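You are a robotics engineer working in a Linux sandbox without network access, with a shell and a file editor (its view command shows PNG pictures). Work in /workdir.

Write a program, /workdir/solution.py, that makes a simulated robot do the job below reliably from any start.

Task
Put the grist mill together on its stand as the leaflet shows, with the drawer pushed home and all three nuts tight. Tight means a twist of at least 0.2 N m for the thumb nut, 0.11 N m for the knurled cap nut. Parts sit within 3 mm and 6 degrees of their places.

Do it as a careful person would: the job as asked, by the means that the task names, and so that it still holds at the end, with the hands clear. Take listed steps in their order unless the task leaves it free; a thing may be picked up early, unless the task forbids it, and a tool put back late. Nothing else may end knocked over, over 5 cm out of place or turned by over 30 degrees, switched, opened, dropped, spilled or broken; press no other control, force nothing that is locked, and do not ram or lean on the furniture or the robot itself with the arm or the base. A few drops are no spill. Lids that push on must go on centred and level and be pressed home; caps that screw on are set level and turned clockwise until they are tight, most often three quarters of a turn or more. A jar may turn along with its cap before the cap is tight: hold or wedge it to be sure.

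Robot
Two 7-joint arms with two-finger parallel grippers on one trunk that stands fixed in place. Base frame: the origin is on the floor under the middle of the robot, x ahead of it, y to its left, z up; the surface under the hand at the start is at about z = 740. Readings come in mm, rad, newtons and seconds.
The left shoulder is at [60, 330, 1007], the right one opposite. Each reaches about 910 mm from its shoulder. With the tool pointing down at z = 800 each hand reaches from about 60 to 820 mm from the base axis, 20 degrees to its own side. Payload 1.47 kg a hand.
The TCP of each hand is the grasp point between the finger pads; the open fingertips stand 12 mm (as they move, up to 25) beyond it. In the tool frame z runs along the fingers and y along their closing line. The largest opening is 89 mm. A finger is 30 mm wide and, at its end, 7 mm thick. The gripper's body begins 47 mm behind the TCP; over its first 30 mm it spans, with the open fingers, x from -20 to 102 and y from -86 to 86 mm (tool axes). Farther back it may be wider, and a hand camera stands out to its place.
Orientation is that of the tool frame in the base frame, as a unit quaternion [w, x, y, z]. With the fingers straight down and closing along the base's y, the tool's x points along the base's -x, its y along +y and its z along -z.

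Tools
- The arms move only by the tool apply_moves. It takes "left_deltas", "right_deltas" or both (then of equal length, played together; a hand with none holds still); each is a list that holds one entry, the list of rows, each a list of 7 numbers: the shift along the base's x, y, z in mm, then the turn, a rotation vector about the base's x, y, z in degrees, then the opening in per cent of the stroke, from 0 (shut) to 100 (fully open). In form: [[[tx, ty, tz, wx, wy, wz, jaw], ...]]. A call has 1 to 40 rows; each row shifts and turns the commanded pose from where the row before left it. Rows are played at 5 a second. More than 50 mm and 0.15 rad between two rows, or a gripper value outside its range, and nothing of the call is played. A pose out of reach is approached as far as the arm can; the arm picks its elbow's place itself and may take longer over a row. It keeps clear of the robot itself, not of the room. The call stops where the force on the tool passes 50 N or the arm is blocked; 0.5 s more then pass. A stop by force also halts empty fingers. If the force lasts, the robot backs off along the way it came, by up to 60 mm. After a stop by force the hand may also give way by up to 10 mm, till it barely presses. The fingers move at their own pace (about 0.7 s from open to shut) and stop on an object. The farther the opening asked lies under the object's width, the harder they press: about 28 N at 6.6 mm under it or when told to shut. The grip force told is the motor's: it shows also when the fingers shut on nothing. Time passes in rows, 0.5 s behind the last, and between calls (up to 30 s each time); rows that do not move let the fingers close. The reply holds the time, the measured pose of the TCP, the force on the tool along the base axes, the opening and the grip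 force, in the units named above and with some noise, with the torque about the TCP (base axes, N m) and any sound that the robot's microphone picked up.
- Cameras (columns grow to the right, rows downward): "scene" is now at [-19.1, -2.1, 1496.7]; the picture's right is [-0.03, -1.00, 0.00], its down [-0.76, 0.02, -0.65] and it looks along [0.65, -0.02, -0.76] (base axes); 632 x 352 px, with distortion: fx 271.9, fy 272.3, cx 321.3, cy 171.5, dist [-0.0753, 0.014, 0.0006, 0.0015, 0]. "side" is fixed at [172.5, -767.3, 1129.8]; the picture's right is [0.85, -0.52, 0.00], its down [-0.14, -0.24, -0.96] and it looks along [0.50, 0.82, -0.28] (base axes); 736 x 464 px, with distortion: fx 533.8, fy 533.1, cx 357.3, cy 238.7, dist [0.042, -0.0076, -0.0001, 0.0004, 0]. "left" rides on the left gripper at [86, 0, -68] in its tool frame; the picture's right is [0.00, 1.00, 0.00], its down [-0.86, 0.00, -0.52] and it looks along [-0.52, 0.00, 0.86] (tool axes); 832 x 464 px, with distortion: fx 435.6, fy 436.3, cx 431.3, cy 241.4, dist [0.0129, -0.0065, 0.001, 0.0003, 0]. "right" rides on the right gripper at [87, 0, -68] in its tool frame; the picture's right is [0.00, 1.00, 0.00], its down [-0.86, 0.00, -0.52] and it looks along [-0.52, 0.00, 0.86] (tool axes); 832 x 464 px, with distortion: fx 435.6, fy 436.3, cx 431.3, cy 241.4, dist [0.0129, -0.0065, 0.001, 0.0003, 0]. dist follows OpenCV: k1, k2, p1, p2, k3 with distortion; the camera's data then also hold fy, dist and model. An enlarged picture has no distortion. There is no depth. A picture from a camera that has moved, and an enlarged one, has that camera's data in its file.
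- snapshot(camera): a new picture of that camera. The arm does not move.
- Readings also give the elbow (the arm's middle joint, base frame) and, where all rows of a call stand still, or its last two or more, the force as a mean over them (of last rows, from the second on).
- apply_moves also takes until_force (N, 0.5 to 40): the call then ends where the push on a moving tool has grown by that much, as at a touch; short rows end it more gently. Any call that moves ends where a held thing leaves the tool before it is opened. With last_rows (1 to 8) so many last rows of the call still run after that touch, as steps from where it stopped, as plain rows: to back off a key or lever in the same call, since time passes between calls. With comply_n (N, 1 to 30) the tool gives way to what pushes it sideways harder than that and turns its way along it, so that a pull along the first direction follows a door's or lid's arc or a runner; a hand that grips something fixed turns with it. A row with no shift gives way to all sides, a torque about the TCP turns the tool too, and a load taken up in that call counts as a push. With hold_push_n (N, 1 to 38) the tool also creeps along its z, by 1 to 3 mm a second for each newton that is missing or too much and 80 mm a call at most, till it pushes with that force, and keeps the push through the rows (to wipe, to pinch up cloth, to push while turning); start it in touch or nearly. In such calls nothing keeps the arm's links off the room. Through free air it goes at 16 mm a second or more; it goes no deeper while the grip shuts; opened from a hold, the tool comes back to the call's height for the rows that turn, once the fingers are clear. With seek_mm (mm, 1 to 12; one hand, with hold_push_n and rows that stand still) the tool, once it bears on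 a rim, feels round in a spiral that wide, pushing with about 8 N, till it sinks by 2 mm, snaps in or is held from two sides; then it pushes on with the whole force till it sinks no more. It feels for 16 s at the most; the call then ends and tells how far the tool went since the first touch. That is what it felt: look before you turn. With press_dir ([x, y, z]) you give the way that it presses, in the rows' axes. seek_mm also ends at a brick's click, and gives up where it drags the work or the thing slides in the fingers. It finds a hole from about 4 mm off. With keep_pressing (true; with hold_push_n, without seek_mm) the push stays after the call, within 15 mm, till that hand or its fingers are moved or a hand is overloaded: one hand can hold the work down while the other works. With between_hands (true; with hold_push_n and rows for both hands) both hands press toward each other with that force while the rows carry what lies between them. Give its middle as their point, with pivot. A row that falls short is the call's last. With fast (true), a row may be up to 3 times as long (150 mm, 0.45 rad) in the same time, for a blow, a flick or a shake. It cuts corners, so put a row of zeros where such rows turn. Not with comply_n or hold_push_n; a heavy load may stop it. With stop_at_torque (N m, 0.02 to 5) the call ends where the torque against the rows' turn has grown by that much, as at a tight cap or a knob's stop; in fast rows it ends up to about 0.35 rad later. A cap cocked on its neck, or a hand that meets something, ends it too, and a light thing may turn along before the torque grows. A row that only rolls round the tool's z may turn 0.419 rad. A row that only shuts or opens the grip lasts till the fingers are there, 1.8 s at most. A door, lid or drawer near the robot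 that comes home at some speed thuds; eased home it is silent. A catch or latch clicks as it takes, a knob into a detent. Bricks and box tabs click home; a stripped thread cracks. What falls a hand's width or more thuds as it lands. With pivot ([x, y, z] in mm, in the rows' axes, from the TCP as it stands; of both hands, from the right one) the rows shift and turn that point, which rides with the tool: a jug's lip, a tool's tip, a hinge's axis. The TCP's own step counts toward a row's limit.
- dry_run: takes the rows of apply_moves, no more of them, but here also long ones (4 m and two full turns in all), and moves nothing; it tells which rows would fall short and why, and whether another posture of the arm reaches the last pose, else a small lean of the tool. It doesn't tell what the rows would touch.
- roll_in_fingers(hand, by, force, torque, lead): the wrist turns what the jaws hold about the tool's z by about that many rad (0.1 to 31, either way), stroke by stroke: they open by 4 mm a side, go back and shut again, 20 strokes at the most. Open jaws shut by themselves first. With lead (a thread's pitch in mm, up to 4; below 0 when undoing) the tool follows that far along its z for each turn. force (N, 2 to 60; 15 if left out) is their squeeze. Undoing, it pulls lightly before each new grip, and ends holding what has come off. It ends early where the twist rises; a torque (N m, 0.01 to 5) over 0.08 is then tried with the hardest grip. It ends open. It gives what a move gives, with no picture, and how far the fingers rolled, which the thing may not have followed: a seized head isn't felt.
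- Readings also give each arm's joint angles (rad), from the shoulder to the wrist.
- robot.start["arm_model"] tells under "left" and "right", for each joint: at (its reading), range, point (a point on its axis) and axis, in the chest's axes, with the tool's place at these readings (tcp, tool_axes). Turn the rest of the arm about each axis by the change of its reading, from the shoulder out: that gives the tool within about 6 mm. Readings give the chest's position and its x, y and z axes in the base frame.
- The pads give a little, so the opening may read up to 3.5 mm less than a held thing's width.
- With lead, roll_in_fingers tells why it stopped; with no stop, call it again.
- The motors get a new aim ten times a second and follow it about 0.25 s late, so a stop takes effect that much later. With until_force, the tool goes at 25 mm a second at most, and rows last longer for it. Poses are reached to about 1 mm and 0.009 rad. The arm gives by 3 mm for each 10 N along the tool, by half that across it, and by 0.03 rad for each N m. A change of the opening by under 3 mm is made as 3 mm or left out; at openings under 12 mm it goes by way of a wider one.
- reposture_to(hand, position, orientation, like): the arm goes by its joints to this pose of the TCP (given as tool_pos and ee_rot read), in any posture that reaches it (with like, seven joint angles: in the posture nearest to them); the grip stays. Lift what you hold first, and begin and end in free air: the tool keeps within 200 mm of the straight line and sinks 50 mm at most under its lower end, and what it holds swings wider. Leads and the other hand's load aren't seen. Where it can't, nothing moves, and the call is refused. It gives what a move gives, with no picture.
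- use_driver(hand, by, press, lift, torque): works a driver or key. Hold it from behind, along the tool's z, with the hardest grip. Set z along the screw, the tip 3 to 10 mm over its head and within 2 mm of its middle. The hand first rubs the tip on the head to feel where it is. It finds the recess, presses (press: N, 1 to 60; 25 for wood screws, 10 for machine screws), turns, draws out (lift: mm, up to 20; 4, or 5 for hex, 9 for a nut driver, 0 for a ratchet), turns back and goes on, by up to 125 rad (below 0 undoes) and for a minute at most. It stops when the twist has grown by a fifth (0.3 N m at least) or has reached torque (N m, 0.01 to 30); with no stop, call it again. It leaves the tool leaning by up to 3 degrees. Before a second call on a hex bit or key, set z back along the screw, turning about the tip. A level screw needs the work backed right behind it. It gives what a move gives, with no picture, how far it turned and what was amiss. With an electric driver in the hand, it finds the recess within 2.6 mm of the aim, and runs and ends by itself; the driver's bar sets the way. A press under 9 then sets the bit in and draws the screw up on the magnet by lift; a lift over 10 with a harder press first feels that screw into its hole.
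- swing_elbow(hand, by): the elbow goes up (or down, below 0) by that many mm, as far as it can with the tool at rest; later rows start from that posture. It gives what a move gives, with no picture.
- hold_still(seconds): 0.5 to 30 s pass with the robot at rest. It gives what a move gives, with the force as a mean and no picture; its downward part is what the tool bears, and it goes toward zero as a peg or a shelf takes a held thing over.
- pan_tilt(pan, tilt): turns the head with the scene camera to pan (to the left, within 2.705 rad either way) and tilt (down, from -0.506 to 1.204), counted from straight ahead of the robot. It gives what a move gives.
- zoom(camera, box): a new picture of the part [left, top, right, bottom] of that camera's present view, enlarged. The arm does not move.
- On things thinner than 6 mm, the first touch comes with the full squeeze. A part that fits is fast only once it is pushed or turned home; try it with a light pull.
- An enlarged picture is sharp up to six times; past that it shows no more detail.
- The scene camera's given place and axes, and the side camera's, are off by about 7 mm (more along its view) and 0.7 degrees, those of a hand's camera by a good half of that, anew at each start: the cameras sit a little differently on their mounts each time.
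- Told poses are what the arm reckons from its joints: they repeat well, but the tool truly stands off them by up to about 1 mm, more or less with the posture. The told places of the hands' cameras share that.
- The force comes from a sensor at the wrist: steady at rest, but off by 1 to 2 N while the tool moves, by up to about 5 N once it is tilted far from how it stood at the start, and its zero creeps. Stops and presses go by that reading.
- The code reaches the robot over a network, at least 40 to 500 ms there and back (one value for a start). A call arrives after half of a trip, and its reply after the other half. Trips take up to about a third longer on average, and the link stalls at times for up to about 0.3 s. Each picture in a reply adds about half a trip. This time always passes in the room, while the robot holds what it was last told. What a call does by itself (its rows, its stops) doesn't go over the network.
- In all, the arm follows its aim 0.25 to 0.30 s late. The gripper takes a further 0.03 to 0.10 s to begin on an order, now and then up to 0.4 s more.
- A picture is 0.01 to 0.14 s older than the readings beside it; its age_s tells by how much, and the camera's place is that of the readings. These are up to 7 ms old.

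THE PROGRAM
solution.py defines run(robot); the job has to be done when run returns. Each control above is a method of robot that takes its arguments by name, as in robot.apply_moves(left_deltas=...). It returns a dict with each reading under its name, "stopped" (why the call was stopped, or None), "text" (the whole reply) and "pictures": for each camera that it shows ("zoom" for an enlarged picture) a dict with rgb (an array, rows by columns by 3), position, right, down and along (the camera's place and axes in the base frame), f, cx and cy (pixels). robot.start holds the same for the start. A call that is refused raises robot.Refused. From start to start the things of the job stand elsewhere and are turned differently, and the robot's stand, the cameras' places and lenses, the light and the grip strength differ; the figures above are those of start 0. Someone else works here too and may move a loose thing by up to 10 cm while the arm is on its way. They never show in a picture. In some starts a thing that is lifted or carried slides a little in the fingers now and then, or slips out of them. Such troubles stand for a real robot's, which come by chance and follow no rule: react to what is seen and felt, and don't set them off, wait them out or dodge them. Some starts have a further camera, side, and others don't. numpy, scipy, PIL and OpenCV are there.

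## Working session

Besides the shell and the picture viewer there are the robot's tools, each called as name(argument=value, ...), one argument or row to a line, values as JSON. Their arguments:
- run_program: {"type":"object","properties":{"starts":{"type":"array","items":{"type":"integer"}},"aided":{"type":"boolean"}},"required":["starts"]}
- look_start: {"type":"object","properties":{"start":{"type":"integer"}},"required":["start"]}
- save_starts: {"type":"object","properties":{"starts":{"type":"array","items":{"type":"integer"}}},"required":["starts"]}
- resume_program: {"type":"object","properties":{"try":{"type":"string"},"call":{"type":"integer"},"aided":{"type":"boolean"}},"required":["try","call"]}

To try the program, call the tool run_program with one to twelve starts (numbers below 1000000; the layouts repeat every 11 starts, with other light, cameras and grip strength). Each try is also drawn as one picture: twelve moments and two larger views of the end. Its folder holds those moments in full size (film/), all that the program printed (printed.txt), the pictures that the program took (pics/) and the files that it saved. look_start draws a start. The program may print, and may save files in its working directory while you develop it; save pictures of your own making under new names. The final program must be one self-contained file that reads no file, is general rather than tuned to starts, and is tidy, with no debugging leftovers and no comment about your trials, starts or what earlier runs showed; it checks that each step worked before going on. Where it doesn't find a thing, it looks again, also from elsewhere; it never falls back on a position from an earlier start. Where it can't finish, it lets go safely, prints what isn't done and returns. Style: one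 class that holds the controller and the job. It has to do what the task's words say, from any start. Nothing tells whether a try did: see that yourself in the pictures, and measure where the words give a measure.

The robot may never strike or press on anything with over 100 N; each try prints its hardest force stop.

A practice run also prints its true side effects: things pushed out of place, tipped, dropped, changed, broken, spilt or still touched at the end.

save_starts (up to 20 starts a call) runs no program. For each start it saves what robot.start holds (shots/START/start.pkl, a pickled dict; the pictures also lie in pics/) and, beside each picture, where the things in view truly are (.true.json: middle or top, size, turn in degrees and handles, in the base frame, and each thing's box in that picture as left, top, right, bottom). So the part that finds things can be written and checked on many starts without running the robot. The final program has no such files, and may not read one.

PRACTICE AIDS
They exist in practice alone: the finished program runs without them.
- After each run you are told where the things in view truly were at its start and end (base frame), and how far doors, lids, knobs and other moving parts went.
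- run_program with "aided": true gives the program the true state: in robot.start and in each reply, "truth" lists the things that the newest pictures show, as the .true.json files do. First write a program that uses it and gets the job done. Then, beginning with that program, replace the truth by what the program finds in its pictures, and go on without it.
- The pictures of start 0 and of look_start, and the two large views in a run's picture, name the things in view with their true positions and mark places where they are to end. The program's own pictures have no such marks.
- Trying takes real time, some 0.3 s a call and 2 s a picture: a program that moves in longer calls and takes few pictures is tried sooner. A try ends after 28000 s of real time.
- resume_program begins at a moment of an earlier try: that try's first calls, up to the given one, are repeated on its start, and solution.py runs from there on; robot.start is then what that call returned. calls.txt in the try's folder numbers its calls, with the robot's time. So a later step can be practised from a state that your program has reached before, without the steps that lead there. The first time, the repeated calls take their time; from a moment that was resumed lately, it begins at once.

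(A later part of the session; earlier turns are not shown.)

```bash
cd /workdir; cat src/f_find.py src/g_mill.py
```

```text
# ---------------------------------------------------------------- finding things in pictures from above

SEEN = 0.3
CELL = 1.5
PLAN_CORNER, PLAN_SIZE = np.array([150.0, -760.0]), (640, 1020)
OVERHEAD = np.array([0, 0, 1e5])


def uncovered(view):
    """The pixels that none of the view's screens cover."""
    mask = np.zeros(view.image.shape[:2], np.float32)
    mask[6:-6, 6:-6] = 1
    for solid in view.screens:
        corners = np.clip(project(view, skin([solid], 25)), -1e4, 1e4).round().astype(np.int32)
        cv2.fillConvexPoly(mask, cv2.convexHull(corners), 0)
    return cv2.erode(mask, np.ones((5, 5)))


def ground_plan(views):
    """A function of the height over the table: the views' mean edge direction in each cell of that plane."""
    layers = [np.dstack([slopes(view, 0.7), np.ones(view.image.shape[:2], np.float32)]) * uncovered(view)[..., None]
              for view in views]

    @functools.lru_cache(maxsize=None)
    def plane(height):
        cells = np.array([[0, CELL, PLAN_CORNER[0]], [CELL, 0, PLAN_CORNER[1]], [0, 0, TABLE + height], [0, 0, 1]])
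        total, count = np.zeros(PLAN_SIZE, np.complex64), np.full(PLAN_SIZE, 0.3, np.float32)
        for view, layer in zip(views, layers):
            warped = cv2.warpPerspective(layer, view.lens @ inverse(view.camera)[:3] @ cells, PLAN_SIZE[::-1],
                                         flags=cv2.INTER_LINEAR | cv2.WARP_INVERSE_MAP)
            total += (warped[..., 0] - 1j * warped[..., 1]) * np.complex64(complex(*view.camera[:2, 0]) ** 2)
            count += warped[..., 2]
        return (total / count).ravel()

    return plane


def sightings(plane, model, rest, yaws, count):
    """The likeliest few poses of a model that lies on the table as at rest, turned by one of the yaws."""
    samples = outline(model, carry(inverse(rest), OVERHEAD))
    points, tangents = carry(rest, samples[:, :3]), samples[:, 3:] @ rest[:3, :3].T
    shown = (np.abs(tangents[:, 2]) < 0.8) & ~hidden(moved(rest, model.solids), points, OVERHEAD)
    points, tangents = points[shown], tangents[shown, 0] + 1j * tangents[shown, 1]
    busy = (np.abs(plane(6)) > 0.25).reshape(PLAN_SIZE).astype(np.uint8)
    busy = cv2.morphologyEx(cv2.morphologyEx(busy, cv2.MORPH_OPEN, np.ones((2, 2))), cv2.MORPH_CLOSE, np.ones((45, 45)))
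    lattice = np.zeros(PLAN_SIZE, bool)
    stride = 1 if len(yaws) == 1 else 2
    lattice[75:-75:stride, 75:-75:stride] = True
    cells = np.flatnonzero(lattice & (busy > 0))
    scores = np.zeros((len(yaws), len(cells)), np.float32)
    for row, yaw in zip(scores, yaws):
        offsets = np.round(carry(turn(yaw), points)[:, :2] / CELL).astype(int) @ [PLAN_SIZE[1], 1]
        expected = -np.exp(-2j * (np.angle(tangents) + math.radians(yaw))).astype(np.complex64)
        for offset, height, direction in zip(offsets, 2 * np.round(points[:, 2] / 2), expected):
            row += (plane(height).take(cells + offset, mode="clip") * direction).real
    places = PLAN_CORNER + CELL * np.stack(np.unravel_index(cells, PLAN_SIZE), 1)
    poses = []
    for _ in range(count if len(cells) else 0):
        row, column = np.unravel_index(scores.argmax(), scores.shape)
        poses.append(upright(*places[column], TABLE, yaws[row]) @ rest)
        alike = np.abs(wrap(np.array(yaws) - yaws[row])) < 45
        scores[np.ix_(alike, np.hypot(*(places - places[column]).T) < 12)] = -np.inf
    return poses


def wrong_tint(view, model, pose):
    """From 0 to 1, how far a thing's colour is from the model's, which is warmer or cooler than the table."""
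    under, table = sample(view.image, project(view, carry(pose, skin(model.solids, 4)))), view.image[::8, ::8]
    warmth = np.median(under[:, 0] - under[:, 2]) - np.median(table[..., 0] - table[..., 2])
    return np.clip((0.1 - warmth) * model.tint / 0.15, 0, 1)


def confirm(views, model, pose):
    """A pose on the table as the views together give it, and how well they bear it out."""
    for spread, reaches in ((2.0, (3.5, 2)), (0.25, (1.5,))):
        frame = shift(*pose[:3, 3])
        fits = [refine(view, model, pose, spread * np.array([1, 1, 0, 0, 0, 2]), frame, reaches) for view in views]
        views, fits = [view for view, fit in zip(views, fits) if fit.score], [fit for fit in fits if fit.score]
        if not fits:
            return Record(kind=model, pose=pose, score=0.0)
        sizes, scores = np.array([len(fit.points) for fit in fits]) ** 2.0, np.array([fit.score for fit in fits])
        pose = frame @ nudge(np.average([fit.values for fit in fits], 0, sizes * scores ** 2)) @ inverse(frame) @ pose
    scores -= [0.25 * wrong_tint(view, model, pose) for view in views]
    return Record(kind=model, pose=pose, score=np.average(scores, 0, sizes))


def overlap(a, b):
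    (middle, radius), (other, more) = extent(a.kind, a.pose), extent(b.kind, b.pose)
    if np.linalg.norm(middle - other) > radius + more:
        return False
    return min(distance(moved(p.pose, p.kind.solids), carry(q.pose, skin(q.kind.solids, 4))).min()
               for p, q in ((a, b), (b, a))) < -1 or np.hypot(*(middle - other)[:2]) < 12


def likeliest(candidates, wanted):
    """The candidates that together explain the most, with no more of a kind than are wanted and no two in one place."""
    candidates = [one for one in candidates if one.score > SEEN]
    if not candidates:
        return []
    rules = [([one.kind is kind for one in candidates], sum(kind is other for other in wanted)) for kind in wanted]
    rules += [([one is a or one is b for one in candidates], 1)
              for a, b in itertools.combinations(candidates, 2) if overlap(a, b)]
    rows, limits = zip(*rules)
    chosen = milp([SEEN - one.score for one in candidates], integrality=1, bounds=(0, 1),
                  constraints=(np.array(rows, float), 0, limits)).x
    return [one for one, share in zip(candidates, chosen) if share > 0.5]


def find_rack(views):
    poses = sightings(ground_plan(views), RACK, np.eye(4), range(0, 360, 3), 4)
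    return max((confirm(views, RACK, pose) for pose in poses), key=lambda found: found.score)


def find_parts(views, rack, wanted):
    plane, candidates = ground_plan(views), []
    for kind in {id(kind): kind for kind in wanted}.values():
        yaws = range(0, kind.period, 4) if kind.period > 60 else [0]
        poses = [pose for pose in sightings(plane, kind, np.eye(4), yaws, 8) if not overlap(rack, Record(kind=kind, pose=pose))]
        poses += [rack.pose @ slot for other, slot in RACK_SLOTS if other is kind]
        candidates += [confirm(views, kind, pose) for pose in poses]
    return likeliest(candidates, wanted)


# ---------------------------------------------------------------- the robot and the job

LEANS = (0, -10, 10, -20, 20, -30, 30, -37, -42, 37, -48, 43, -55)
HOVER = 60.0
ATTEMPTS = 6
EASY = 12
STAND_VIEWS = ((90, -31, 330), (135, 0, 155), (180, -31, 260), (225, 0, 155), (270, -15, 300), (315, 0, 155), (20, 10, 170))
SURVEY = ((400, 100), (400, 300), (570, 200), (750, 300), (750, 100))
TALLEST = 150
SURROUNDINGS = [block(*sides, -STAND_HEIGHT, TALLEST - STAND_HEIGHT) for s in BOTH
                for sides in ((s * 130, s * 500, -700, 700), (-500, 500, s * 135, s * 700))]
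ON_TABLE = np.array([3, 3, 0, 0, 0, 3.0])


class Trouble(Exception):
    """Something didn't go as planned."""


class Mill:
    def __init__(self, robot):
        self.robot = robot
        self.readings = robot.start
        self.arms = {hand: arm_from(robot.start["arm_model"][hand], robot.start) for hand in SIDES}
        self.lenses = {hand: Record(size=np.array(picture["rgb"].shape[1::-1]), f=picture["f"],
                                    centre=np.array([picture["cx"], picture["cy"]]))
                       for hand, picture in robot.start["pictures"].items() if hand in SIDES}
        self.mounts = {hand: np.eye(4) for hand in SIDES}
        self.offsets = {hand: np.zeros(3) for hand in SIDES}
        self.aims = {hand: self.tool(hand) for hand in SIDES}
        self.havens = dict(self.aims)
        self.jaws = {hand: FULL_OPENING for hand in SIDES}
        self.held = {hand: None for hand in SIDES}
        self.stand = upright(650, 100, TABLE + STAND_HEIGHT)
        self.fixtures = [layer(TALLEST)]
        self.rack = None
        self.loose = []
        self.fitted = {}

    # ------------------------------------------------------------ readings and motion

    def call(self, control, **arguments):
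        reply = getattr(self.robot, control)(**arguments)
        if "left_tool_pos" in reply:
            self.readings = reply
        return reply

    def tool(self, hand):
        w, x, y, z = self.readings[hand + "_ee_rot"]
        pose = shift(*(self.readings[hand + "_tool_pos"] + self.offsets[hand]))
        pose[:3, :3] = Rotation.from_quat([x, y, z, w]).as_matrix()
        return pose

    def joints(self, hand):
        return np.array(self.readings[hand + "_joint angles"], float)

    def opening(self, hand):
        return self.readings[hand + "_gripper_width"]

    def force(self, hand):
        return np.array(self.readings[hand + "_ft_force"], float)

    def play(self, hand, rows, **options):
        """Play rows of shifts and turns with the jaws as last set; returns why the call stopped, if it did."""
        jaw = 100 * self.jaws[hand] / FULL_OPENING
        rows = [[*map(float, row), jaw] for row in rows]
        return self.call("apply_moves", **{hand + "_deltas": [rows]}, **options)["stopped"]

    def move(self, hand, target, stride=20.0, **options):
        """Go straight to a pose; returns why the hand stopped short of it, if it did."""
        start = self.aims[hand]
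        way = np.r_[target[:3, 3] - start[:3, 3], rotation_between(start, target)]
        count = min(40, math.ceil(max(np.linalg.norm(way[:3]) / stride, np.linalg.norm(way[3:]) / 7, 1)))
        stopped = self.play(hand, [way / count] * count, **options)
        tool = self.tool(hand)
        if not stopped:
            self.aims[hand] = target
        elif "on the row's line" in stopped and np.linalg.norm(way[:3]) > 1:
            part = way * ((tool[:3, 3] - start[:3, 3]) @ way[:3]) / (way[:3] @ way[:3])
            self.aims[hand] = shift(*(start[:3, 3] + part[:3])) @ spin(part[3:]) @ shift(*-start[:3, 3]) @ start
        else:
            self.aims[hand] = tool
        self.feel_load(hand, stopped)
        return stopped

    def feel_load(self, hand, stopped):
        """Make sure that what the hand should hold is still between its fingers."""
        if self.held[hand] and stopped and "leave" in stopped:
            self.call("hold_still", seconds=1.0)
        if self.held[hand] and self.opening(hand) < 1.5:
            self.held[hand] = None
            raise Trouble("the part slipped out of the fingers")

    def rise(self, hand, height, **options):
        return self.move(hand, shift(z=height) @ self.aims[hand], **options)

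    def set_jaws(self, hand, width):
        self.jaws[hand] = float(np.clip(width, 0, FULL_OPENING))
        self.play(hand, [np.zeros(6)])

    def parts(self, without=None):
        return [part for part in self.loose + list(self.fitted.values()) if part is not without]

    def solids(self, parts):
        return moved(self.stand, STAND.solids + FURNITURE) + self.fixtures + solids_of(parts)

    def room(self, parts, more=()):
        return terrain(self.solids(parts) + list(more), self.stand[1, 3] + WALL)

    def route(self, hand, goal):
        """Postures by way of which the arm gets to the goal with the most room for the least travel."""
        arm, start, load = self.arms[hand], self.joints(hand), self.held[hand]
        room = self.room(self.parts(), [layer(30)])
        points = hand_points(*[min(FULL_OPENING, round(self.opening(hand)))] * 2)
        if load:
            points = np.vstack([points, np.insert(skin(moved(load.in_hand, load.kind.solids), 8), 3, 1, 1)])

        def cost(a, b):
            ends = forward(arm, [a, b])[0]
            length = np.linalg.norm(ends[0, :3, 3] - ends[1, :3, 3]) + 90 * np.abs(a - b).max()
            path = np.linspace(a, b, int(length / 18) + 3)[1:-1]
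            gaps = np.minimum(hand_clearance(room, forward(arm, path)[0], points), arm_clearance(room, arm, path))
            return 100 + length + np.interp(gaps, (-1, *MARGINS), (1e5, 1e4, 900, 400, 150, 50, 10, 0)).sum()

        def lifted(joints):
            tool = forward(arm, joints)[0][0]
            inward = (arm.points[0] - tool[:3, 3]) * [1, 1, 0]
            poses = np.array([shift(*(share * inward)) @ shift(z=up) @ tool for share, up in (
                (0, 50), (0, 120), (0, 200), (0.15, 40), (0.15, 150), (0.3, 240))])
            found, reached = solve(arm, poses, [joints] * len(poses))
            return list(found[reached & (np.abs(found[:, 6]) < 3)])

        direct = cost(start, goal)
        if direct < 1000:
            return [goal]
        firsts = [(0, [])] + [(cost(start, via), [via]) for via in lifted(start)]
        lasts = [(0, [])] + [(cost(via, goal), [via]) for via in lifted(goal)]
        total, vias = min(((a + b + cost((first or [start])[0], (last or [goal])[0]), first + last)
                           for a, first in firsts for b, last in lasts), key=lambda way: way[0])
        if total > 3e4:
            raise Trouble("there is no clear way for the arm")
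        return vias + [goal]

    def reposture(self, hand, joints, splits=2):
        tool = forward(self.arms[hand], joints)[0][0]
        x, y, z, w = Rotation.from_matrix(tool[:3, :3]).as_quat().tolist()
        try:
            stopped = self.call("reposture_to", hand=hand, position=(tool[:3, 3] - self.offsets[hand]).tolist(),
                                orientation=[w, x, y, z], like=joints.tolist())["stopped"]
        except self.robot.Refused as refusal:
            if not splits:
                raise Trouble(f"the arm can't go there ({refusal})")
            self.reposture(hand, (self.joints(hand) + joints) / 2, splits - 1)
            return self.reposture(hand, joints, splits - 1)
        self.aims[hand] = self.tool(hand) if stopped else tool
        self.havens[hand] = shift(z=20 * bool(stopped)) @ self.aims[hand]
        self.feel_load(hand, stopped)
        if stopped:
            raise Trouble(stopped)

    def travel(self, hand, goal):
        for joints in self.route(hand, goal):
            self.reposture(hand, joints)

    def park(self, hand):
        rest = postures(self.arms[hand], shift(400, SIDES[hand] * 330, 1090) @ hand_down(180, -20))[0][0]
        if np.abs(self.joints(hand) - rest).max() > 0.3:
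            self.travel(hand, rest)

    def take_turn(self, hand):
        """Send the other arm out of the way."""
        self.park(OTHER[hand])

    # ------------------------------------------------------------ planning

    def best_stance(self, hands, room, tools, points, lift):
        """Of some hands and tool poses, those with the most room and the easiest reach from that far above."""
        best = Record(cost=np.inf)
        for hand in hands:
            costs, joints = stances(room, self.arms[hand], tools, points, lift)
            index = costs.argmin()
            if costs[index] < best.cost:
                best = Record(cost=costs[index], hand=hand, index=index, tool=tools[index], joints=joints[index])
        return best

    def plan(self, room, part, goal, lift):
        """The best hand and grip to carry a part to a goal, which it enters from that far above."""
        kind, turns, best = part.kind, symmetries(part.kind), Record(cost=np.inf, part=part)
        width = min(FULL_OPENING, round(kind.grips[0].width + 14))
        points = hand_points(width, kind.grips[0].width)
        for lean, hand in itertools.product(LEANS, SIDES):
            base = abs(lean) / 12 + (lean > 0)
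            holds = [(grip, grip_pose(grip, lean)) for grip in kind.grips if base < best.cost]
            holds = [(grip, pose) for grip, pose in holds if distance(kind.solids, carry(pose, points[:, :3])).min() > 0.3]
            if not holds:
                continue
            poses = np.array([turns @ pose for _, pose in holds])
            put_costs, puts = stances(room, self.arms[hand], goal @ poses, points, lift)
            if base + put_costs.min() >= best.cost:
                continue
            pick_costs, picks = stances(room, self.arms[hand], part.pose @ poses, points, HOVER)
            costs = base + pick_costs.min(1) + put_costs.min(1)
            k = costs.argmin()
            pick, put = pick_costs[k].argmin(), put_costs[k].argmin()
            if costs[k] < best.cost:
                best = Record(cost=costs[k], hand=hand, part=part, grip=holds[k][0], pose=holds[k][1], width=width, lean=lean,
                              joints=picks[k, pick], turn=turns[pick], put=puts[k, put], goal=goal @ turns[put])
        return best

    # ------------------------------------------------------------ looking

    def look(self, hand, point=None, radius=None):
        """A picture from a hand's camera, enlarged round a point if one is given."""
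        self.call("hold_still", seconds=0.5)
        if point is None:
            picture = self.call("snapshot", camera=hand)["pictures"][hand]
        else:
            lens = self.lenses[hand]
            *across, depth = carry(inverse(self.tool(hand) @ CAMERA_IN_TOOL @ self.mounts[hand]), point)
            half = lens.size * np.clip(lens.f * radius / depth / lens.size[1], 1 / 12, 0.498)
            middle = np.clip(lens.centre + lens.f * np.array(across) / depth, half, lens.size - half)
            box = np.r_[middle - half, middle + half].astype(int).tolist()
            picture = self.call("zoom", camera=hand, box=box)["pictures"]["zoom"]
        view, gap = view_of(picture), self.opening(hand)
        view.tool = view.camera @ inverse(CAMERA_IN_TOOL)
        view.tool[:3, 3] = self.tool(hand)[:3, 3]
        view.camera = view.tool @ CAMERA_IN_TOOL @ self.mounts[hand]
        view.screens = moved(view.tool, [block(-16, 16, s * (gap / 2 - 0.5), s * (gap / 2 + 14), -50,
                                               fingertip(gap) + 1) for s in BOTH])
        return view

    def face(self, hand, point, angles):
        """Bring a hand's camera to the easiest of some (yaw, lean, reach) from which it looks at a point."""
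        tools = np.array([viewpoint(point, *angle) for angle in angles])
        points = hand_points(*[min(FULL_OPENING, round(self.opening(hand)))] * 2)
        stance = self.best_stance([hand], self.room(self.parts()), tools, points, 0)
        if np.isfinite(stance.cost):
            self.take_turn(hand)
            self.travel(hand, stance.joints)
        return np.isfinite(stance.cost)

    def look_down(self, hand, x, y):
        """A picture from high over a place on the table, or None if the arm can't get there."""
        if self.face(hand, np.array([x, y, TABLE]), [(180, -31, 430), (180, -31, 390)]):
            return self.look(hand)

    def find_stand(self):
        for hand, x, y in (("left", 620, 0), ("right", 620, 0), ("left", 690, 150), ("right", 690, -150), ("left", 520, 0)):
            views = [view for view in [self.look_down(hand, x, y)] if view]
            poses = sightings(ground_plan(views), STAND, shift(z=STAND_HEIGHT), range(-30, 31, 3), 3)
            for found in (confirm(views, STAND, pose) for pose in poses):
                if found.score > 0.42:
                    self.stand = found.pose
                    self.fixtures = moved(self.stand, SURROUNDINGS)
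                    return
        raise Trouble("the stand isn't found")

    def calibrate(self):
        """Find how each camera sits on its hand, and where the stand is, from views of the stand from all sides."""
        sights = []
        for index, hand in enumerate(SIDES):
            self.set_jaws(hand, 0)
            for yaw, lean, reach in STAND_VIEWS:
                middle = carry(self.stand, [0, 0, 20])
                if self.face(hand, middle, [(SIDES[hand] * (yaw + more), lean, reach) for more in (0, 20, -20, 40, -40)]):
                    view = self.look(hand, middle, 125)
                    start = search(view, STAND, [self.stand], 14)
                    match = refine(view, STAND, start, [5, 5, 8, 1, 1, 2], reaches=(5, 3, 2, 1.2, 0.7, 0.5))
                    if match.score > 0.45:
                        sights.append((index, view, match))
        if min(sum(index == sight[0] for sight in sights) for index in (0, 1)) < 3:
            raise Trouble("the stand isn't seen well enough")

        def stand(values):
            return self.stand @ upright(values[0], values[1], 0, values[2])

        def residuals(values):
            hands = values[3:].reshape(2, 9)
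            return np.concatenate([misfit(view, match, stand(values), shift(*hands[k, 6:]) @ view.camera @ nudge(hands[k, :6]))
                                   for k, view, match in sights])

        values, weights = np.zeros(21), np.concatenate([match.weights for _, _, match in sights]) / 10
        for scale in (10, 1.5, 0.5):
            values = least_squares(residuals, values, weights, scale, [20, 20, 5] + 2 * [4, 4, 8, 0.5, 0.5, 0.5, 1, 1, 1.5])
        self.stand = stand(values)
        for hand, found in zip(SIDES, values[3:].reshape(2, 9)):
            self.mounts[hand], self.offsets[hand] = nudge(found[:6]), found[6:]
            self.aims[hand] = shift(*found[6:]) @ self.aims[hand]
```

```bash
cd /workdir; cat src/h_job.py src/z_run.py
```

```text
    def survey(self, offset=0):
        """Look over the whole table and find the parts that are still to be fitted."""
        views = []
        for hand, side in SIDES.items():
            self.set_jaws(hand, FULL_OPENING)
            views += [self.look_down(hand, x + offset, self.stand[1, 3] + side * y) for x, y in SURVEY]
        views = [view for view in views if view]
        for view in views:
            view.screens += moved(self.stand, STAND.solids + FURNITURE) + solids_of(self.fitted.values())
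        self.rack = self.rack or find_rack(views)
        self.fixtures = solids_of([self.rack])
        self.loose = find_parts(views, self.rack, [step.kind for step in LEAFLET if step.name not in self.fitted])

    def inspect(self, hand, part, reach=7):
        """Fit a part that should stand at about its pose, in an enlarged picture."""
        middle, radius = extent(part.kind, part.pose)
        view, period = self.look(hand, middle, radius + reach + 3), part.kind.period
        view.screens += self.solids(self.parts(part))
        yaws = (0, -4, 4) if period == 360 else wrap(np.arange(0, period, 6), period) if period else (0,)
        start = search(view, part.kind, [part.pose @ turn(yaw) for yaw in yaws], reach)
        return refine(view, part.kind, start, ON_TABLE * [1, 1, 1, 1, 1, period > 0])

    def check_load(self, hand, view):
        """Find how the held part sits in the fingers now."""
        load = self.held[hand]
        pose, frame = view.tool @ load.in_hand, view.tool.copy()
        frame[:3, 3] = carry(pose, load.grip.point)
        still = refine(view, load.kind, pose, [0.15, 0.3, 0.15, 0.3, 0.3, 0.5], frame)
        slid = refine(view, load.kind, pose, [3, 0.3, 3, 0.3, 5, 0.5], frame, (4, 2.5, 1.5, 1, 0.6, 0.4))
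        found = slid if slid.score > still.score + 0.12 else still
        if found.score < SEEN:
            raise Trouble("the part has shifted in the fingers")
        load.in_hand = inverse(view.tool) @ found.pose

    def take_aim(self, hand, goal):
        """The goal on the stand as it lies in the same picture as the held part."""
        view, load = self.look(hand), self.held[hand]
        view.screens += solids_of(self.fitted.values())
        self.check_load(hand, view)
        view.screens += moved(view.tool @ load.in_hand, load.kind.solids)
        stand = refine(view, STAND, self.stand, [1, 1, 0, 0, 0, 0.1])
        return stand.pose @ inverse(self.stand) @ goal if stand.score > 0.4 else goal

    # ------------------------------------------------------------ handling

    def take_stance(self, stance, width, alone=True):
        """Bring a stance's hand to its posture with the jaws so wide, and return the hand."""
        if np.isinf(stance.cost):
            raise Trouble("no hand gets there")
        if alone:
            self.take_turn(stance.hand)
        self.set_jaws(stance.hand, width)
        self.travel(stance.hand, stance.joints)
        return stance.hand

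    def reach_in(self, hand, pose):
        if self.move(hand, pose, until_force=6):
            raise Trouble("something is in the way of the fingers")

    def approach(self, planner):
        """Hover over a part and look at it closely, planning anew until it stands as the plan takes it to."""
        for _ in range(4):
            plan = planner()
            if np.isinf(plan.cost):
                raise Trouble("there is no way to carry the part")
            hand, part = self.take_stance(plan, plan.width), plan.part
            part.pose = part.pose @ plan.turn
            seen = self.inspect(hand, part)
            if seen.score < 0.45:
                raise Trouble("the part isn't where it was")
            change, part.pose = inverse(part.pose) @ seen.pose, seen.pose
            if np.linalg.norm(change[:3, 3]) < 3 and abs(yaw_of(change)) < 4:
                return plan
        raise Trouble("the part doesn't stay in its place")

    def fetch(self, planner):
        """Pick up a part by the planner's plan, and return that plan."""
        plan = self.approach(planner)
        hand, part, kind = plan.hand, plan.part, plan.part.kind
        self.move(hand, shift(z=HOVER - 10) @ part.pose @ plan.pose)
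        self.reach_in(hand, part.pose @ plan.pose)
        self.set_jaws(hand, 0)
        view = self.look(hand)
        gripped = refine(view, kind, search(view, kind, [part.pose], 3), ON_TABLE * [1, 1, 1, 1, 1, kind.period > 0])
        if gripped.score < SEEN or abs(self.opening(hand) - plan.grip.width) > 2.5:
            raise Trouble("the fingers have missed the part")
        self.loose = [other for other in self.loose if other is not part]
        self.held[hand] = Record(kind=kind, in_hand=inverse(view.tool) @ gripped.pose, grip=plan.grip)
        if self.rise(hand, HOVER, until_force=12):
            self.held[hand] = None
            raise Trouble("the part is caught")
        return plan

    def bring(self, hand, pose, **options):
        """Move the held part straight to a pose."""
        return self.move(hand, pose @ inverse(self.held[hand].in_hand), **options)

    def load_pose(self, hand):
        return self.tool(hand) @ self.held[hand].in_hand

    def let_go(self, hand, height):
        width, self.held[hand] = self.held[hand].grip.width, None
        self.set_jaws(hand, width + 6)
        self.rise(hand, 12, until_force=8)
        self.set_jaws(hand, width + 14)
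        self.rise(hand, height - 12, until_force=8)

    def back_off(self, hand):
        """Go straight back to where the hand last stood in free air."""
        if not self.held[hand]:
            self.set_jaws(hand, max(self.jaws[hand], self.opening(hand) + 8))
        if np.linalg.norm((self.havens[hand] - self.tool(hand))[:3, 3]) > 5:
            self.move(hand, self.havens[hand], until_force=15)

    def free_spots(self, part):
        """Poses near a part in which it can stand with room round it."""
        room = self.room(self.parts(part), moved(self.stand, [DRAWER_LANE]))
        gaps = cv2.distanceTransform((room.maps[0] == 0).astype(np.uint8), cv2.DIST_L2, 3).ravel()
        middle, radius = extent(part.kind, np.eye(4))
        spots = np.array([(x, y) for x in range(360, 601, 20) for y in range(-440, int(room.wall) - 180, 20)])
        costs = np.hypot(*(spots - part.pose[:2, 3]).T) + 12 * np.maximum(radius + 55 - gaps[map_cells(spots)], 0)
        for _ in range(8):
            spot = spots[costs.argmin()]
            for yaw in range(0, max(part.kind.period, 1), 90):
                yield upright(*spot, TABLE, yaw_of(part.pose) + yaw) @ shift(-middle[0], -middle[1])
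            costs[np.hypot(*(spots - spot).T) < 90] = np.inf

    def put_down(self, hand, spots=None):
        """Stand the held part on the first of some spots that the hand can reach."""
        load, room = self.held[hand], self.room(self.parts())
        points = hand_points(min(FULL_OPENING, round(load.grip.width + 14)), load.grip.width)
        for spot in spots or self.free_spots(Record(kind=load.kind, pose=self.load_pose(hand))):
            goals = spot @ symmetries(load.kind)
            stance = self.best_stance([hand], room, shift(z=3) @ goals @ inverse(load.in_hand), points, HOVER)
            if np.isfinite(stance.cost):
                break
        else:
            raise Trouble("there is no place to put the part down")
        self.travel(hand, stance.joints)
        self.bring(hand, shift(z=-4) @ goals[stance.index], until_force=5)
        x, y, _ = self.load_pose(hand)[:3, 3]
        self.loose.append(Record(kind=load.kind, pose=upright(x, y, TABLE, yaw_of(goals[stance.index]))))
        self.let_go(hand, HOVER)

    def plan_step(self, step, candidates, around):
        """The best plan to bring one of some candidates to a step's seat, with other parts around."""
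        if step.kind is DRAWER:
            goal, lift = self.stand @ step.seat @ shift(-48), HOVER
        else:
            goal, lift = shift(z=step.stop) @ self.seat_for(step), step.free + 15 - step.stop
        plans = [self.plan(self.room([other for other in around if other is not part]), part, goal, lift)
                 for part in candidates if part.kind is step.kind]
        return min(plans, key=lambda plan: plan.cost, default=Record(cost=np.inf, part=None))

    def plan_aside(self, step, part, around):
        """A plan to move a part to a free spot from which it is easily fetched for its step."""
        room = self.room(self.parts(part))
        nearby = Record(kind=part.kind, pose=part.pose)
        for spot in self.free_spots(part) if self.plan(room, nearby, part.pose, HOVER).cost < np.inf else ():
            if self.plan_step(step, [Record(kind=part.kind, pose=spot)], around).cost < EASY:
                plan = self.plan(room, part, spot, HOVER)
                if plan.cost < np.inf:
                    return plan
        return Record(cost=np.inf)

    def in_lane(self, part):
        """Whether a part stands where the drawer has yet to pass."""
        return ("drawer" not in self.fitted and part.kind is not DRAWER
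                and distance(moved(self.stand, [DRAWER_LANE]), carry(part.pose, skin(part.kind.solids, 5))).min() < 0)

    def make_way(self):
        """Move aside the parts that block the drawer, or that will be hard to reach once the mill has grown."""
        built, waiting = list(self.fitted.values()), list(self.loose)
        for step in (step for step in LEAFLET if step.name not in self.fitted):
            around = built + [part for part in waiting if not self.in_lane(part)]
            part = next((part for part in waiting if getattr(part, "ready_for", None) is step), None)
            if not part:
                plan = self.plan_step(step, waiting, around)
                part, around = plan.part, [other for other in around if other is not plan.part]
                if part and plan.cost < EASY and not self.in_lane(part):
                    part.ready_for = step
                elif part and self.plan_aside(step, part, around).cost < np.inf:
                    plan = self.fetch(functools.partial(self.plan_aside, step, part, around))
                    self.put_down(plan.hand, [plan.goal])
                    self.loose[-1].ready_for = step
            waiting = [other for other in waiting if other is not part]
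            built.append(Record(kind=step.kind, pose=self.stand @ step.seat))

    def fetch_for(self, step):
        self.make_way()
        if not any(part.kind is step.kind for part in self.loose):
            raise Trouble("the part isn't found")
        return self.fetch(lambda: self.plan_step(step, self.loose, self.parts()))

    # ------------------------------------------------------------ the drawer

    def slide_in(self, step):
        plan = self.fetch_for(step)
        hand, seat = plan.hand, self.stand @ step.seat
        above = seat @ shift(-104, 0, step.free) @ inverse(self.held[hand].in_hand)
        self.travel(hand, solve(self.arms[hand], above[None], [plan.put])[0][0])
        aim = self.take_aim(hand, seat)
        self.bring(hand, aim @ shift(-104, 0, step.free - 5))
        if self.bring(hand, aim @ shift(-104, 0, 1.2), until_force=6):
            raise Trouble("something lies before the drawer's slot")
        self.bring(hand, aim @ shift(-48, 0, 1.2), until_force=8)
        if (inverse(aim) @ self.load_pose(hand))[0, 3] < -56:
            self.bring(hand, aim @ shift(-104, 0, 1.2), until_force=8)
            raise Trouble("the drawer doesn't enter its slot")
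        self.fitted[step.name] = Record(kind=DRAWER, pose=seat @ shift(-48))
        self.let_go(hand, 50)

    def push_home(self, step):
        """Push the drawer in by its knob with shut fingers."""
        seat, drawer = self.stand @ step.seat, self.fitted[step.name]
        touch = seat @ shift(-82, 0, 14 + fingertip(0))
        tools = np.array([touch @ hand_down(yaw) for yaw in (0, 180)])
        stance = self.best_stance(SIDES, self.room(self.parts()), shift(-58) @ tools, hand_points(0, 0), HOVER)
        hand = self.take_stance(stance, 0)
        self.reach_in(hand, stance.tool)
        for force, stride in ((15, 5), (35, 3)):
            self.move(hand, shift(30) @ tools[stance.index], stride=stride, until_force=force)
            beyond = carry(inverse(touch), self.tool(hand)[:3, 3])[0]
            if beyond > -1:
                break
        self.move(hand, shift(min(beyond, 0) - 15) @ tools[stance.index])
        self.rise(hand, HOVER + 10)
        drawer.pose = seat @ shift(min(beyond, 0))
        if not -1 < beyond < 5:
            raise Trouble("the drawer doesn't go home")

    # ------------------------------------------------------------ parts that go on from above

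    def seat_for(self, step):
        """A part's seat; the rotor's parts take the turn that its hexagons have, with the crank toward the free hand."""
        seat = self.stand @ step.seat
        rotor = [part for part in self.fitted.values() if any(part.kind is kind for kind in ROTOR)]
        if step.kind is CRANK:
            seat = seat @ turn(self.parking_yaw() - yaw_of(step.seat))
        if rotor and any(step.kind is kind for kind in ROTOR):
            seat = seat @ turn(wrap(yaw_of(rotor[-1].pose) - yaw_of(self.stand), 60))
        return seat

    def lower(self, hand, step, seat):
        """Lower the held part to its seat, feeling for the hole and for the hexagon where it sticks."""
        def height():
            return self.load_pose(hand)[2, 3] - seat[2, 3] - step.stop

        twists = (0, 0, 5, -10, 15, -20, 25, -30) if any(step.kind is kind for kind in ROTOR[1:]) else (0, 0, 0)
        self.bring(hand, shift(z=step.free + 8) @ seat)
        for twist in twists:
            if twist:
                self.rise(hand, 2.5)
                self.bring(hand, self.aims[hand] @ self.held[hand].in_hand @ turn(twist))
            self.rise(hand, -height() - step.press, stride=5, until_force=7)
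            if height() > 1.5:
                self.play(hand, [np.zeros(6)] * 3, hold_push_n=10, seek_mm=3, press_dir=[0, 0, -1])
                self.aims[hand] = self.tool(hand)
                self.feel_load(hand, None)
            if height() < 1.5:
                return
        raise Trouble("the part doesn't go down to its seat")

    def drop_in(self, step):
        plan = self.fetch_for(step)
        hand, seat = plan.hand, shift(z=-step.stop) @ plan.goal
        self.travel(hand, plan.put)
        self.lower(hand, step, self.take_aim(hand, seat))
        part = Record(kind=step.kind, pose=plan.goal if step.pitch else seat)
        self.let_go(hand, max(30, step.free + 5 - step.stop))
        seen = self.inspect(hand, part, 3)
        if seen.score < SEEN or np.linalg.norm((seen.pose - part.pose)[:3, 3]) > 2.5:
            raise Trouble("the part isn't seen in its seat")
        if any(step.kind is kind for kind in ROTOR):
            part.pose = part.pose @ turn(yaw_of(inverse(part.pose) @ seen.pose))
        self.fitted[step.name] = part

    # ------------------------------------------------------------ the nuts

    def over_nut(self, step, hands):
        """A stance over a nut. Its tool pose has the fingertips on the knurled rim, as upright as the arm's reach allows."""
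        grip, room = step.kind.grips[0], self.room(self.parts(self.fitted[step.name]))
        seats = self.stand @ step.seat @ symmetries(step.kind) @ shift(z=3.5)
        stance = self.best_stance(hands, room, seats @ grip_pose(grip, -8), hand_points(round(grip.width + 14), grip.width), 40)
        if np.isinf(stance.cost):
            raise Trouble("no hand gets to the nut")
        leans = np.arange(0, 3, 0.4)
        tools = np.array([seats[stance.index] @ grip_pose(grip, -lean) for lean in leans])
        joints, reached = solve(self.arms[stance.hand], tools, [stance.joints] * len(tools))
        stance.hover = shift(z=40) @ stance.tool
        stance.tool = tools[np.where(reached, 1.5 * leans + 20 * np.maximum(0.7 - joints[:, 3], 0), np.inf).argmin()]
        return stance

    def screw_down(self, step, hands, alone=True):
        nut, stance = self.fitted[step.name], self.over_nut(step, hands)
        hand = self.take_stance(stance, step.kind.grips[0].width + 14, alone)
        for _ in range(10):
            self.reach_in(hand, rolled_as(stance.tool, self.aims[hand]))
            stopped = self.call("roll_in_fingers", hand=hand, by=14, force=15, torque=step.torque, lead=step.pitch)["stopped"]
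            self.aims[hand], self.jaws[hand] = self.tool(hand), self.opening(hand)
            self.havens[hand] = rolled_as(stance.hover, self.aims[hand])
            if stopped and "rose to the torque" in stopped:
                break
        else:
            raise Trouble("the nut doesn't get tight")
        self.back_off(hand)
        nut.pose = self.stand @ step.seat
        seen = self.inspect(hand, nut, 6)
        if seen.score < SEEN or np.linalg.norm((seen.pose - nut.pose)[:3, 3]) > 2:
            raise Trouble("the nut isn't down on its seat")

    def tighten_nut(self, step):
        self.screw_down(step, SIDES)

    def free_hand(self):
        """The hand that is farther from the stand, and holds the crank while the other turns the cap."""
        return "right" if self.stand[1, 3] > 0 else "left"

    def parking_yaw(self):
        return 150 * SIDES[self.free_hand()]

    def find_crank(self, hand):
        """Update the crank's turn from a picture from above."""
        crank = self.fitted["crank"]
        for yaw in (180, 90, 270):
            if self.face(hand, crank.pose[:3, 3], [(yaw + more, -31, 230) for more in (0, 30, -30)]):
                view = self.look(hand, crank.pose[:3, 3], 100)
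                view.screens += self.solids(self.parts(crank))
                start = search(view, CRANK, [crank.pose @ turn(angle) for angle in range(0, 360, 3)], 2)
                seen = refine(view, CRANK, start, [1, 1, 0, 0, 4, 3])
                if seen.score > 0.4:
                    crank.pose = crank.pose @ turn(yaw_of(inverse(crank.pose) @ seen.pose))
                    return crank
        raise Trouble("the crank isn't seen")

    def turn_crank(self, step, yaw, tolerance):
        """Turn the rotor by the cap nut, clockwise but for small corrections, till the crank points along yaw."""
        hand = OTHER[self.free_hand()]
        for _ in range(6):
            angle = wrap(yaw - yaw_of(inverse(self.stand) @ self.find_crank(hand).pose) + 160) - 160
            if abs(angle) < tolerance:
                return
            angle, stance = max(angle, -200), self.over_nut(step, [hand])
            stance.joints[6] = math.radians(angle / 2)
            self.take_stance(stance, 36)
            self.reach_in(hand, rolled_as(stance.tool, self.aims[hand]))
            self.set_jaws(hand, 0)
            for _ in range(2):
                self.move(hand, self.aims[hand] @ turn(-angle / 2), stop_at_torque=0.15)
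            self.havens[hand] = rolled_as(stance.hover, self.aims[hand])
            self.back_off(hand)
        raise Trouble("the crank doesn't come to its place")

    def cage_knob(self, hand):
        """Put level fingers loosely round the crank's knob, so that the rotor can't turn."""
        crank = self.fitted["crank"]
        tools = np.array([crank.pose @ shift(70, 0, 27) @ hand_down(yaw, lean) @ shift(z=-86)
                          for lean in (-85, -80) for yaw in (0, 15, -15, 30, -30)])
        stance = self.best_stance([hand], self.room(self.parts(crank)), tools, hand_points(60, 26), 0)
        self.take_stance(stance, 60)
        self.reach_in(hand, stance.tool @ shift(z=70))
        self.set_jaws(hand, 26)

    def tighten_cap(self, step):
        holder = self.free_hand()
        self.turn_crank(step, self.parking_yaw(), 35)
        self.cage_knob(holder)
        self.screw_down(step, [OTHER[holder]], alone=False)
        self.set_jaws(holder, 60)
        self.back_off(holder)

    # ------------------------------------------------------------ the job

    def recover(self, attempt):
        """Get both hands clear and empty, and see afresh where everything is."""
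        for hand in SIDES:
            self.back_off(hand)
        for hand in SIDES:
            if self.held[hand]:
                self.put_down(hand)
        self.survey(25 * (attempt % 3 - 1))

    def persist(self, name, action):
        """Carry out an action, and after trouble try it afresh."""
        for attempt in range(ATTEMPTS):
            try:
                if attempt:
                    self.recover(attempt)
                return action()
            except Trouble as trouble:
                print(f"{name}: {trouble}")
        raise Trouble(f"giving up on: {name}")

    def actions(self):
        """The job's actions in their order, each with its name."""
        listed = []
        for step in LEAFLET:
            listed.append((f"fit the {step.name}", self.slide_in if step.kind is DRAWER else self.drop_in, step))
            if step.kind is DRAWER:
                listed.append(("push the drawer home", self.push_home, step))
            elif step.pitch:
                listed.append((f"tighten the {step.name}", self.tighten_cap if step.kind is CAP else self.tighten_nut, step))
        listed.append(("turn the crank to its place", lambda step: self.turn_crank(step, CRANK_YAW, 2), LEAFLET[-1]))
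        return [(name, functools.partial(action, step)) for name, action, step in listed]

    def withdraw(self):
        """Leave both hands empty and out of the way."""
        for hand in SIDES:
            with contextlib.suppress(Trouble, self.robot.Refused):
                self.back_off(hand)
                if self.held[hand]:
                    self.put_down(hand)
        for hand in SIDES:
            with contextlib.suppress(Trouble, self.robot.Refused):
                self.park(hand)

    def assemble(self):
        pending = self.actions()
        try:
            self.find_stand()
            self.calibrate()
            self.survey()
            while pending:
                self.persist(*pending[0])
                pending.pop(0)
        except (Trouble, self.robot.Refused) as trouble:
            print(trouble)
        self.withdraw()
        print("Not done: " + ", ".join(name for name, _ in pending) + "." if pending else "The mill is put together.")


def run(robot):
    Mill(robot).assemble()
```

```bash
cd /workdir; cat dev/wrap.py dev/lib.py dev/dry.py dev/det.py dev/state.sh dev/exp7.py; ls runs
```

```text
import pickle, time, os
np.set_printoptions(precision=2, suppress=True, linewidth=200)
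def fmt(T): return '%s rot%s' % (T[:3, 3].round(2), rotation_between(np.eye(4), T).round(2))


class Dev(Mill):
    n = 0
    verbose = True
    tag = ''
    truth = []

    def call(self, control, **a):
        try:
            r = Mill.call(self, control, **a)
        except self.robot.Refused as e:
            print('REFUSED', control, e); raise
        self.n += 1
        h = a.get('hand') or a.get('camera') or ('left' if 'left_deltas' in a else 'right')
        if control in ('snapshot', 'zoom'):
            self.last_picture = list(r['pictures'].values())[0]
            if 'truth' in r: self.truth = r['truth']
        elif self.verbose and control not in ('hold_still', 'dry_run', 'pan_tilt'):
            rows = a.get(h + '_deltas', [[]])[0]
            opts = {k: v for k, v in a.items() if 'deltas' not in k and k not in ('hand', 'position', 'orientation', 'like')}
            print('#%d t%.0f %s %s%s %s -> %s w%.1f F%s M%s j7 %.2f %s' % (self.n, r['time_s'], control[:5], h[0], np.sum(rows, 0)[:6].round(1) if rows else '', opts or '', self.tool(h)[:3, 3].round(1), r[h + '_gripper_width'], r[h + '_ft_force'], r[h + '_moment'], r[h + '_joint angles'][6], (r['stopped'] or '').replace('the force on the tool changed by as much as was asked; the commanded pose now lies on the row\'s line, as far along as the tool got', 'TOUCH')))
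            extra = [l for l in r['text'].split('\n') if not l.startswith(('left_', 'right_', 'time_s', 'chest', 'head', 'stopped', 'stops so far')) and 'joints allow' not in l and l.strip()]
            if extra: print('     TEXT', extra)
        return r

    def look(self, hand, *a, **k):
        view = Mill.look(self, hand, *a, **k)
        pic = dict(self.last_picture); pic['rgb'] = cv2.imencode('.png', pic['rgb'])[1]
        pickle.dump(dict(pic, hand=hand, tool=view.tool, camera=view.camera, w=self.opening(hand), mount=self.mounts[hand], stand=self.stand, truth=self.truth,
                         held=self.held[hand] and self.held[hand].in_hand), open('%04d_%s.pkl' % (self.n, self.tag.replace(' ', '_')), 'wb'))
        print('#%d look %s %s' % (self.n, hand, self.tag))
        return view

    def checkpoint(self, name):
        self.call('hold_still', seconds=0.5)
        kinds = [v for v in globals().values() if isinstance(v, Record) and hasattr(v, 'edges')]
        pack = lambda p: {**vars(p), 'kind': next(i for i, k in enumerate(kinds) if k is p.kind)}
        state = dict(vars(self)); state.pop('robot'); state.pop('last_picture', None); state.pop('readings'); state.pop('truth', None)
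        state['loose'] = [pack(p) for p in self.loose]; state['fitted'] = {n: pack(p) for n, p in self.fitted.items()}
        state['held'] = {h: p and pack(p) for h, p in self.held.items()}
        pickle.dump(state, open('state_%04d_%s.pk' % (self.n, name.replace(' ', '_')), 'wb'))


def restore(robot, cls=Dev):
    import base64
    m = cls.__new__(cls); m.__dict__.update(pickle.loads(base64.b64decode(STATE))); m.robot = robot; m.readings = robot.start
    kinds = [v for v in globals().values() if isinstance(v, Record) and hasattr(v, 'edges')]
    unpack = lambda d: Record(**{**d, 'kind': kinds[d['kind']]})
    m.loose = [unpack(d) for d in m.loose]; m.fitted = {n: unpack(d) for n, d in m.fitted.items()}
    m.held = {h: d and unpack(d) for h, d in m.held.items()}
    return m
import glob, sys, pickle, time, json, os, re
exec(compile(''.join(open(f).read() for f in sorted(glob.glob('/workdir/src/[a-y]_*.py'))), '/tmp/all.py', 'exec'))
open('/tmp/all.py', 'w').write(''.join(open(f).read() for f in sorted(glob.glob('/workdir/src/[a-y]_*.py'))))
from PIL import Image
np.set_printoptions(precision=2, suppress=True, linewidth=200)
def fmt(T): return '%s rot%s' % (T[:3, 3].round(2), rotation_between(np.eye(4), T).round(2))
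def load(f):
    p = pickle.load(open(f, 'rb'))
    if p['rgb'].ndim < 3: p['rgb'] = cv2.imdecode(p['rgb'], 1)
    v = view_of(p); v.pic = p; v.name = f.split('/')[-1][:-4]; v.hand = p.get('hand')
    if 'camera' in p: v.camera = p['camera']; v.tool = p['tool']
    if 'w' in p:
        g = p['w']; v.screens = moved(p['tool'], [block(-16, 16, s * (g / 2 - .5), s * (g / 2 + 14), -50, fingertip(g) + 1) for s in BOTH])
    return v
def overlay(v, items, crop=None, size=None, colours=((0,255,0),(255,0,255),(0,200,255))):
    im = v.rgb.astype(float); im = (255 * np.clip(im / np.percentile(im, 99), 0, 1) ** 0.7).astype(np.uint8).copy()
    P = [visible_edges(v, m, pose)[1] for m, pose in items]; A = np.array([[1., 0, 0], [0, 1, 0]])
    if crop:
        px = np.vstack(P) if P else []
        c, r = ((px.max(0) + px.min(0)) / 2, (px.max(0) - px.min(0)).max() / 2 * 1.15 + 20) if len(px) else (np.array(im.shape[1::-1]) / 2, 232)
        k = crop / 2 / r; A = np.array([[k, 0, crop / 2 - c[0] * k], [0, k, crop / 2 - c[1] * k]]); size = (crop, crop)
    elif size: A = A * size[0] / im.shape[1]
    if size:
        if A[0,0] < .8: im = cv2.GaussianBlur(im, (0,0), .4 / A[0,0])
        im = cv2.warpAffine(im, A, size, flags=cv2.INTER_LINEAR)
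    for i, px in enumerate(P):
        for p in px @ A[:, :2].T + A[:, 2]: cv2.circle(im, (int(p[0] * 16), int(p[1] * 16)), 12, colours[i % len(colours)], -1, cv2.LINE_AA, 4)
    im = im.copy(); cv2.putText(im, getattr(v, 'name', ''), (4, 14), 0, 0.45, (255, 255, 0), 1)
    return im
def sheet(ims, cols, out='/workdir/v/a.png'):
    H = max(i.shape[0] for i in ims); W = max(i.shape[1] for i in ims)
    ims = [np.pad(i, ((0, H - i.shape[0]), (0, W - i.shape[1]), (0, 0))) for i in ims]
    while len(ims) % cols: ims.append(ims[0] * 0)
    Image.fromarray(np.vstack([np.hstack(ims[i:i + cols]) for i in range(0, len(ims), cols)])).save(out)
KINDS = dict(drawer=DRAWER, sieve=SIEVE, bush=BUSH, spindle=SPINDLE, cone=CONE, worm=WORM, housing=HOUSING, ring=RING, hopper=HOPPER, sleeve=SLEEVE, bar=BAR, cap=CAP, nut=NUT, crank=CRANK)
def kind_of(name): return next(k for n, k in KINDS.items() if n in name)
def name_of(kind): return next(n for n, k in KINDS.items() if k is kind)
"""Kinematic rehearsal of the whole job on saved layouts (no pictures)."""
import sys; sys.path.insert(0,'/workdir/dev')
from lib import *
class Fake:
    class Refused(Exception): pass
class Dry(Mill):
    def __init__(s, n):
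        r=Fake(); r.start=pickle.load(open(f'/workdir/shots/{n}/start.pkl','rb')); s.q=None; Mill.__init__(s,r)
        s.q={h:np.array(r.start[h+'_joint angles']) for h in SIDES}; s.w={h:89. for h in SIDES}
        s.stand,rack,parts=pickle.load(open(f'/workdir/dev/layout{n}.pk','rb'))
        s.rack=Record(kind=RACK,pose=rack); s.fixtures=solids_of([s.rack]); s.loose=[Record(kind=KINDS[k],pose=p) for k,p in parts]
        s.notes=[]; s.grip=None
    def tool(s,h): return Mill.tool(s,h) if s.q is None else forward(s.arms[h],s.q[h])[0][0]
    def joints(s,h): return s.q[h]
    def opening(s,h): return s.w[h]
    def set_jaws(s,h,w): s.jaws[h]=w; s.w[h]=max(w,s.grip.width if s.grip and w==0 and s.gripping else 0)
    gripping=False
    def move(s,h,target,stride=20,**o):
        a=s.aims[h]; way=np.r_[target[:3,3]-a[:3,3],rotation_between(a,target)]
        if o.get('until_force')==15 and stride==5: target=shift(-29)@target
        for f in (.25,.5,.75,1):
            P=shift(*(a[:3,3]+f*(target[:3,3]-a[:3,3])))@spin(f*way[3:])@shift(*-a[:3,3])@a
            q,ok=solve(s.arms[h],P[None],[s.q[h]]); s.q[h]=q[0]
        if not ok[0] or abs(q[0,6])>3.0: s.notes.append('!!UNREACHED %s j7 %.2f'%(target[:3,3].round(0),q[0,6]))
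        s.aims[h]=target
    def reposture(s,h,j,splits=2): s.q[h]=np.array(j); s.aims[h]=s.havens[h]=s.tool(h)
    def call(s,c,**a): return dict(stopped='rose to the torque')
    def inspect(s,h,part,reach=7): return Record(pose=part.pose,score=.9)
    def take_aim(s,h,goal): return goal
    def survey(s,offset=0):
        for h,side in SIDES.items():
            for x,y in SURVEY:
                if not s.face(h,np.array([x+offset,s.stand[1,3]+side*y,TABLE]),[(180,-31,430),(180,-31,390)]): s.notes.append('no view %s %d %d'%(h,x,y))
    def fetch(s,planner):
        plan=s.approach(planner); h,part=plan.hand,plan.part
        s.move(h,part.pose@plan.pose); s.w[h]=plan.grip.width; s.jaws[h]=0
        s.loose=[o for o in s.loose if o is not part]; s.held[h]=Record(kind=part.kind,in_hand=inverse(plan.pose),grip=plan.grip); s.rise(h,HOVER)
        s.notes.append('%s%s %d c%.0f'%(name_of(part.kind),'@'+h[0],plan.lean,plan.cost)); return plan
    def put_down(s,h,spots=None): s.notes[-1]+='(aside)'; Mill.put_down(s,h,spots)
    def find_crank(s,h):
        c=s.fitted['crank']
        if not s.face(h,c.pose[:3,3],[(180+more,-31,230) for more in (0,30,-30)]): s.notes.append('!!no crank view')
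        if getattr(s,'turned',0): c.pose=upright(*c.pose[:3,3],-30)
        s.turned=getattr(s,'tight',0); return c
    def tighten_cap(s,step): Mill.tighten_cap(s,step); s.tight=1
    def over_nut(s,step,hands):
        r=Mill.over_nut(s,step,hands); s.notes.append('[%s c%.1f tilt %.1f]'%(r.hand[0],r.cost,np.degrees(np.arccos(min(1,-r.tool[2,2]))))); return r
if __name__=='__main__':
  for n in map(int,sys.argv[1:]):
    m=Dry(n); t=time.time(); m.survey()
    for name,action in m.actions():
        try: action()
        except Trouble as e: m.notes.append('!!%s: %s'%(name,e)); break
    print(n,'%.0fs'%(time.time()-t),', '.join(m.notes),flush=True)
import sys; sys.path.insert(0,'/workdir/dev')
from lib import *
def survey_views(run):
    views=[load(f) for f in sorted(glob.glob(f'/workdir/runs/{run}/*_sv.pkl'))]
    stand=views[0].pic['stand']
    for v in views: v.screens += moved(stand, STAND.solids+FURNITURE)
    truth={}
    for v in views:
        for t in v.pic['truth']: truth[(t['name'],tuple(t['centre']))]=t
    return views,stand,list(truth.values())
#!/bin/bash
python3 -c "
import base64,sys
print('\n\nSTATE =', repr(base64.b64encode(open('$1','rb').read())))" > /workdir/dev/state.py


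def run(robot):
    m = Dev(robot); m.verbose = False
    t = time.process_time()
    m.tag = 'find'; m.find_stand(); print('stand', fmt(m.stand), time.process_time() - t)
    m.tag = 'cal'; m.calibrate(); print('stand', fmt(m.stand), time.process_time() - t)
    m.tag = 'sv'
    for hand, side in (('right', -1), ('left', 1)):
        m.set_jaws(hand, 89)
        for x, y in ((740, 100), (740, 300), (440, 300), (440, 100)):
            if not m.look_down(hand, x, m.stand[1, 3] + side * y): print('NO VIEW', hand, x, y)
    print('stand', fmt(m.stand), {h: (fmt(m.mounts[h]), m.offsets[h]) for h in SIDES}, time.process_time() - t, m.readings['time_s'])
    m.checkpoint('surveyed')
002_start0
003_start0
004_start0
005_start0
006_start0
007_start0
007_start1
007_start10
007_start2
007_start3
007_start4
007_start5
007_start6
007_start7
007_start8
007_start9
009_start0
010_start0
011_start0
012_start0
013_start0
014_start0
015_start0
016_start11
016_start12
016_start13
016_start14
016_start15
016_start16
016_start17
016_start18
016_start19
016_start20
016_start21
```

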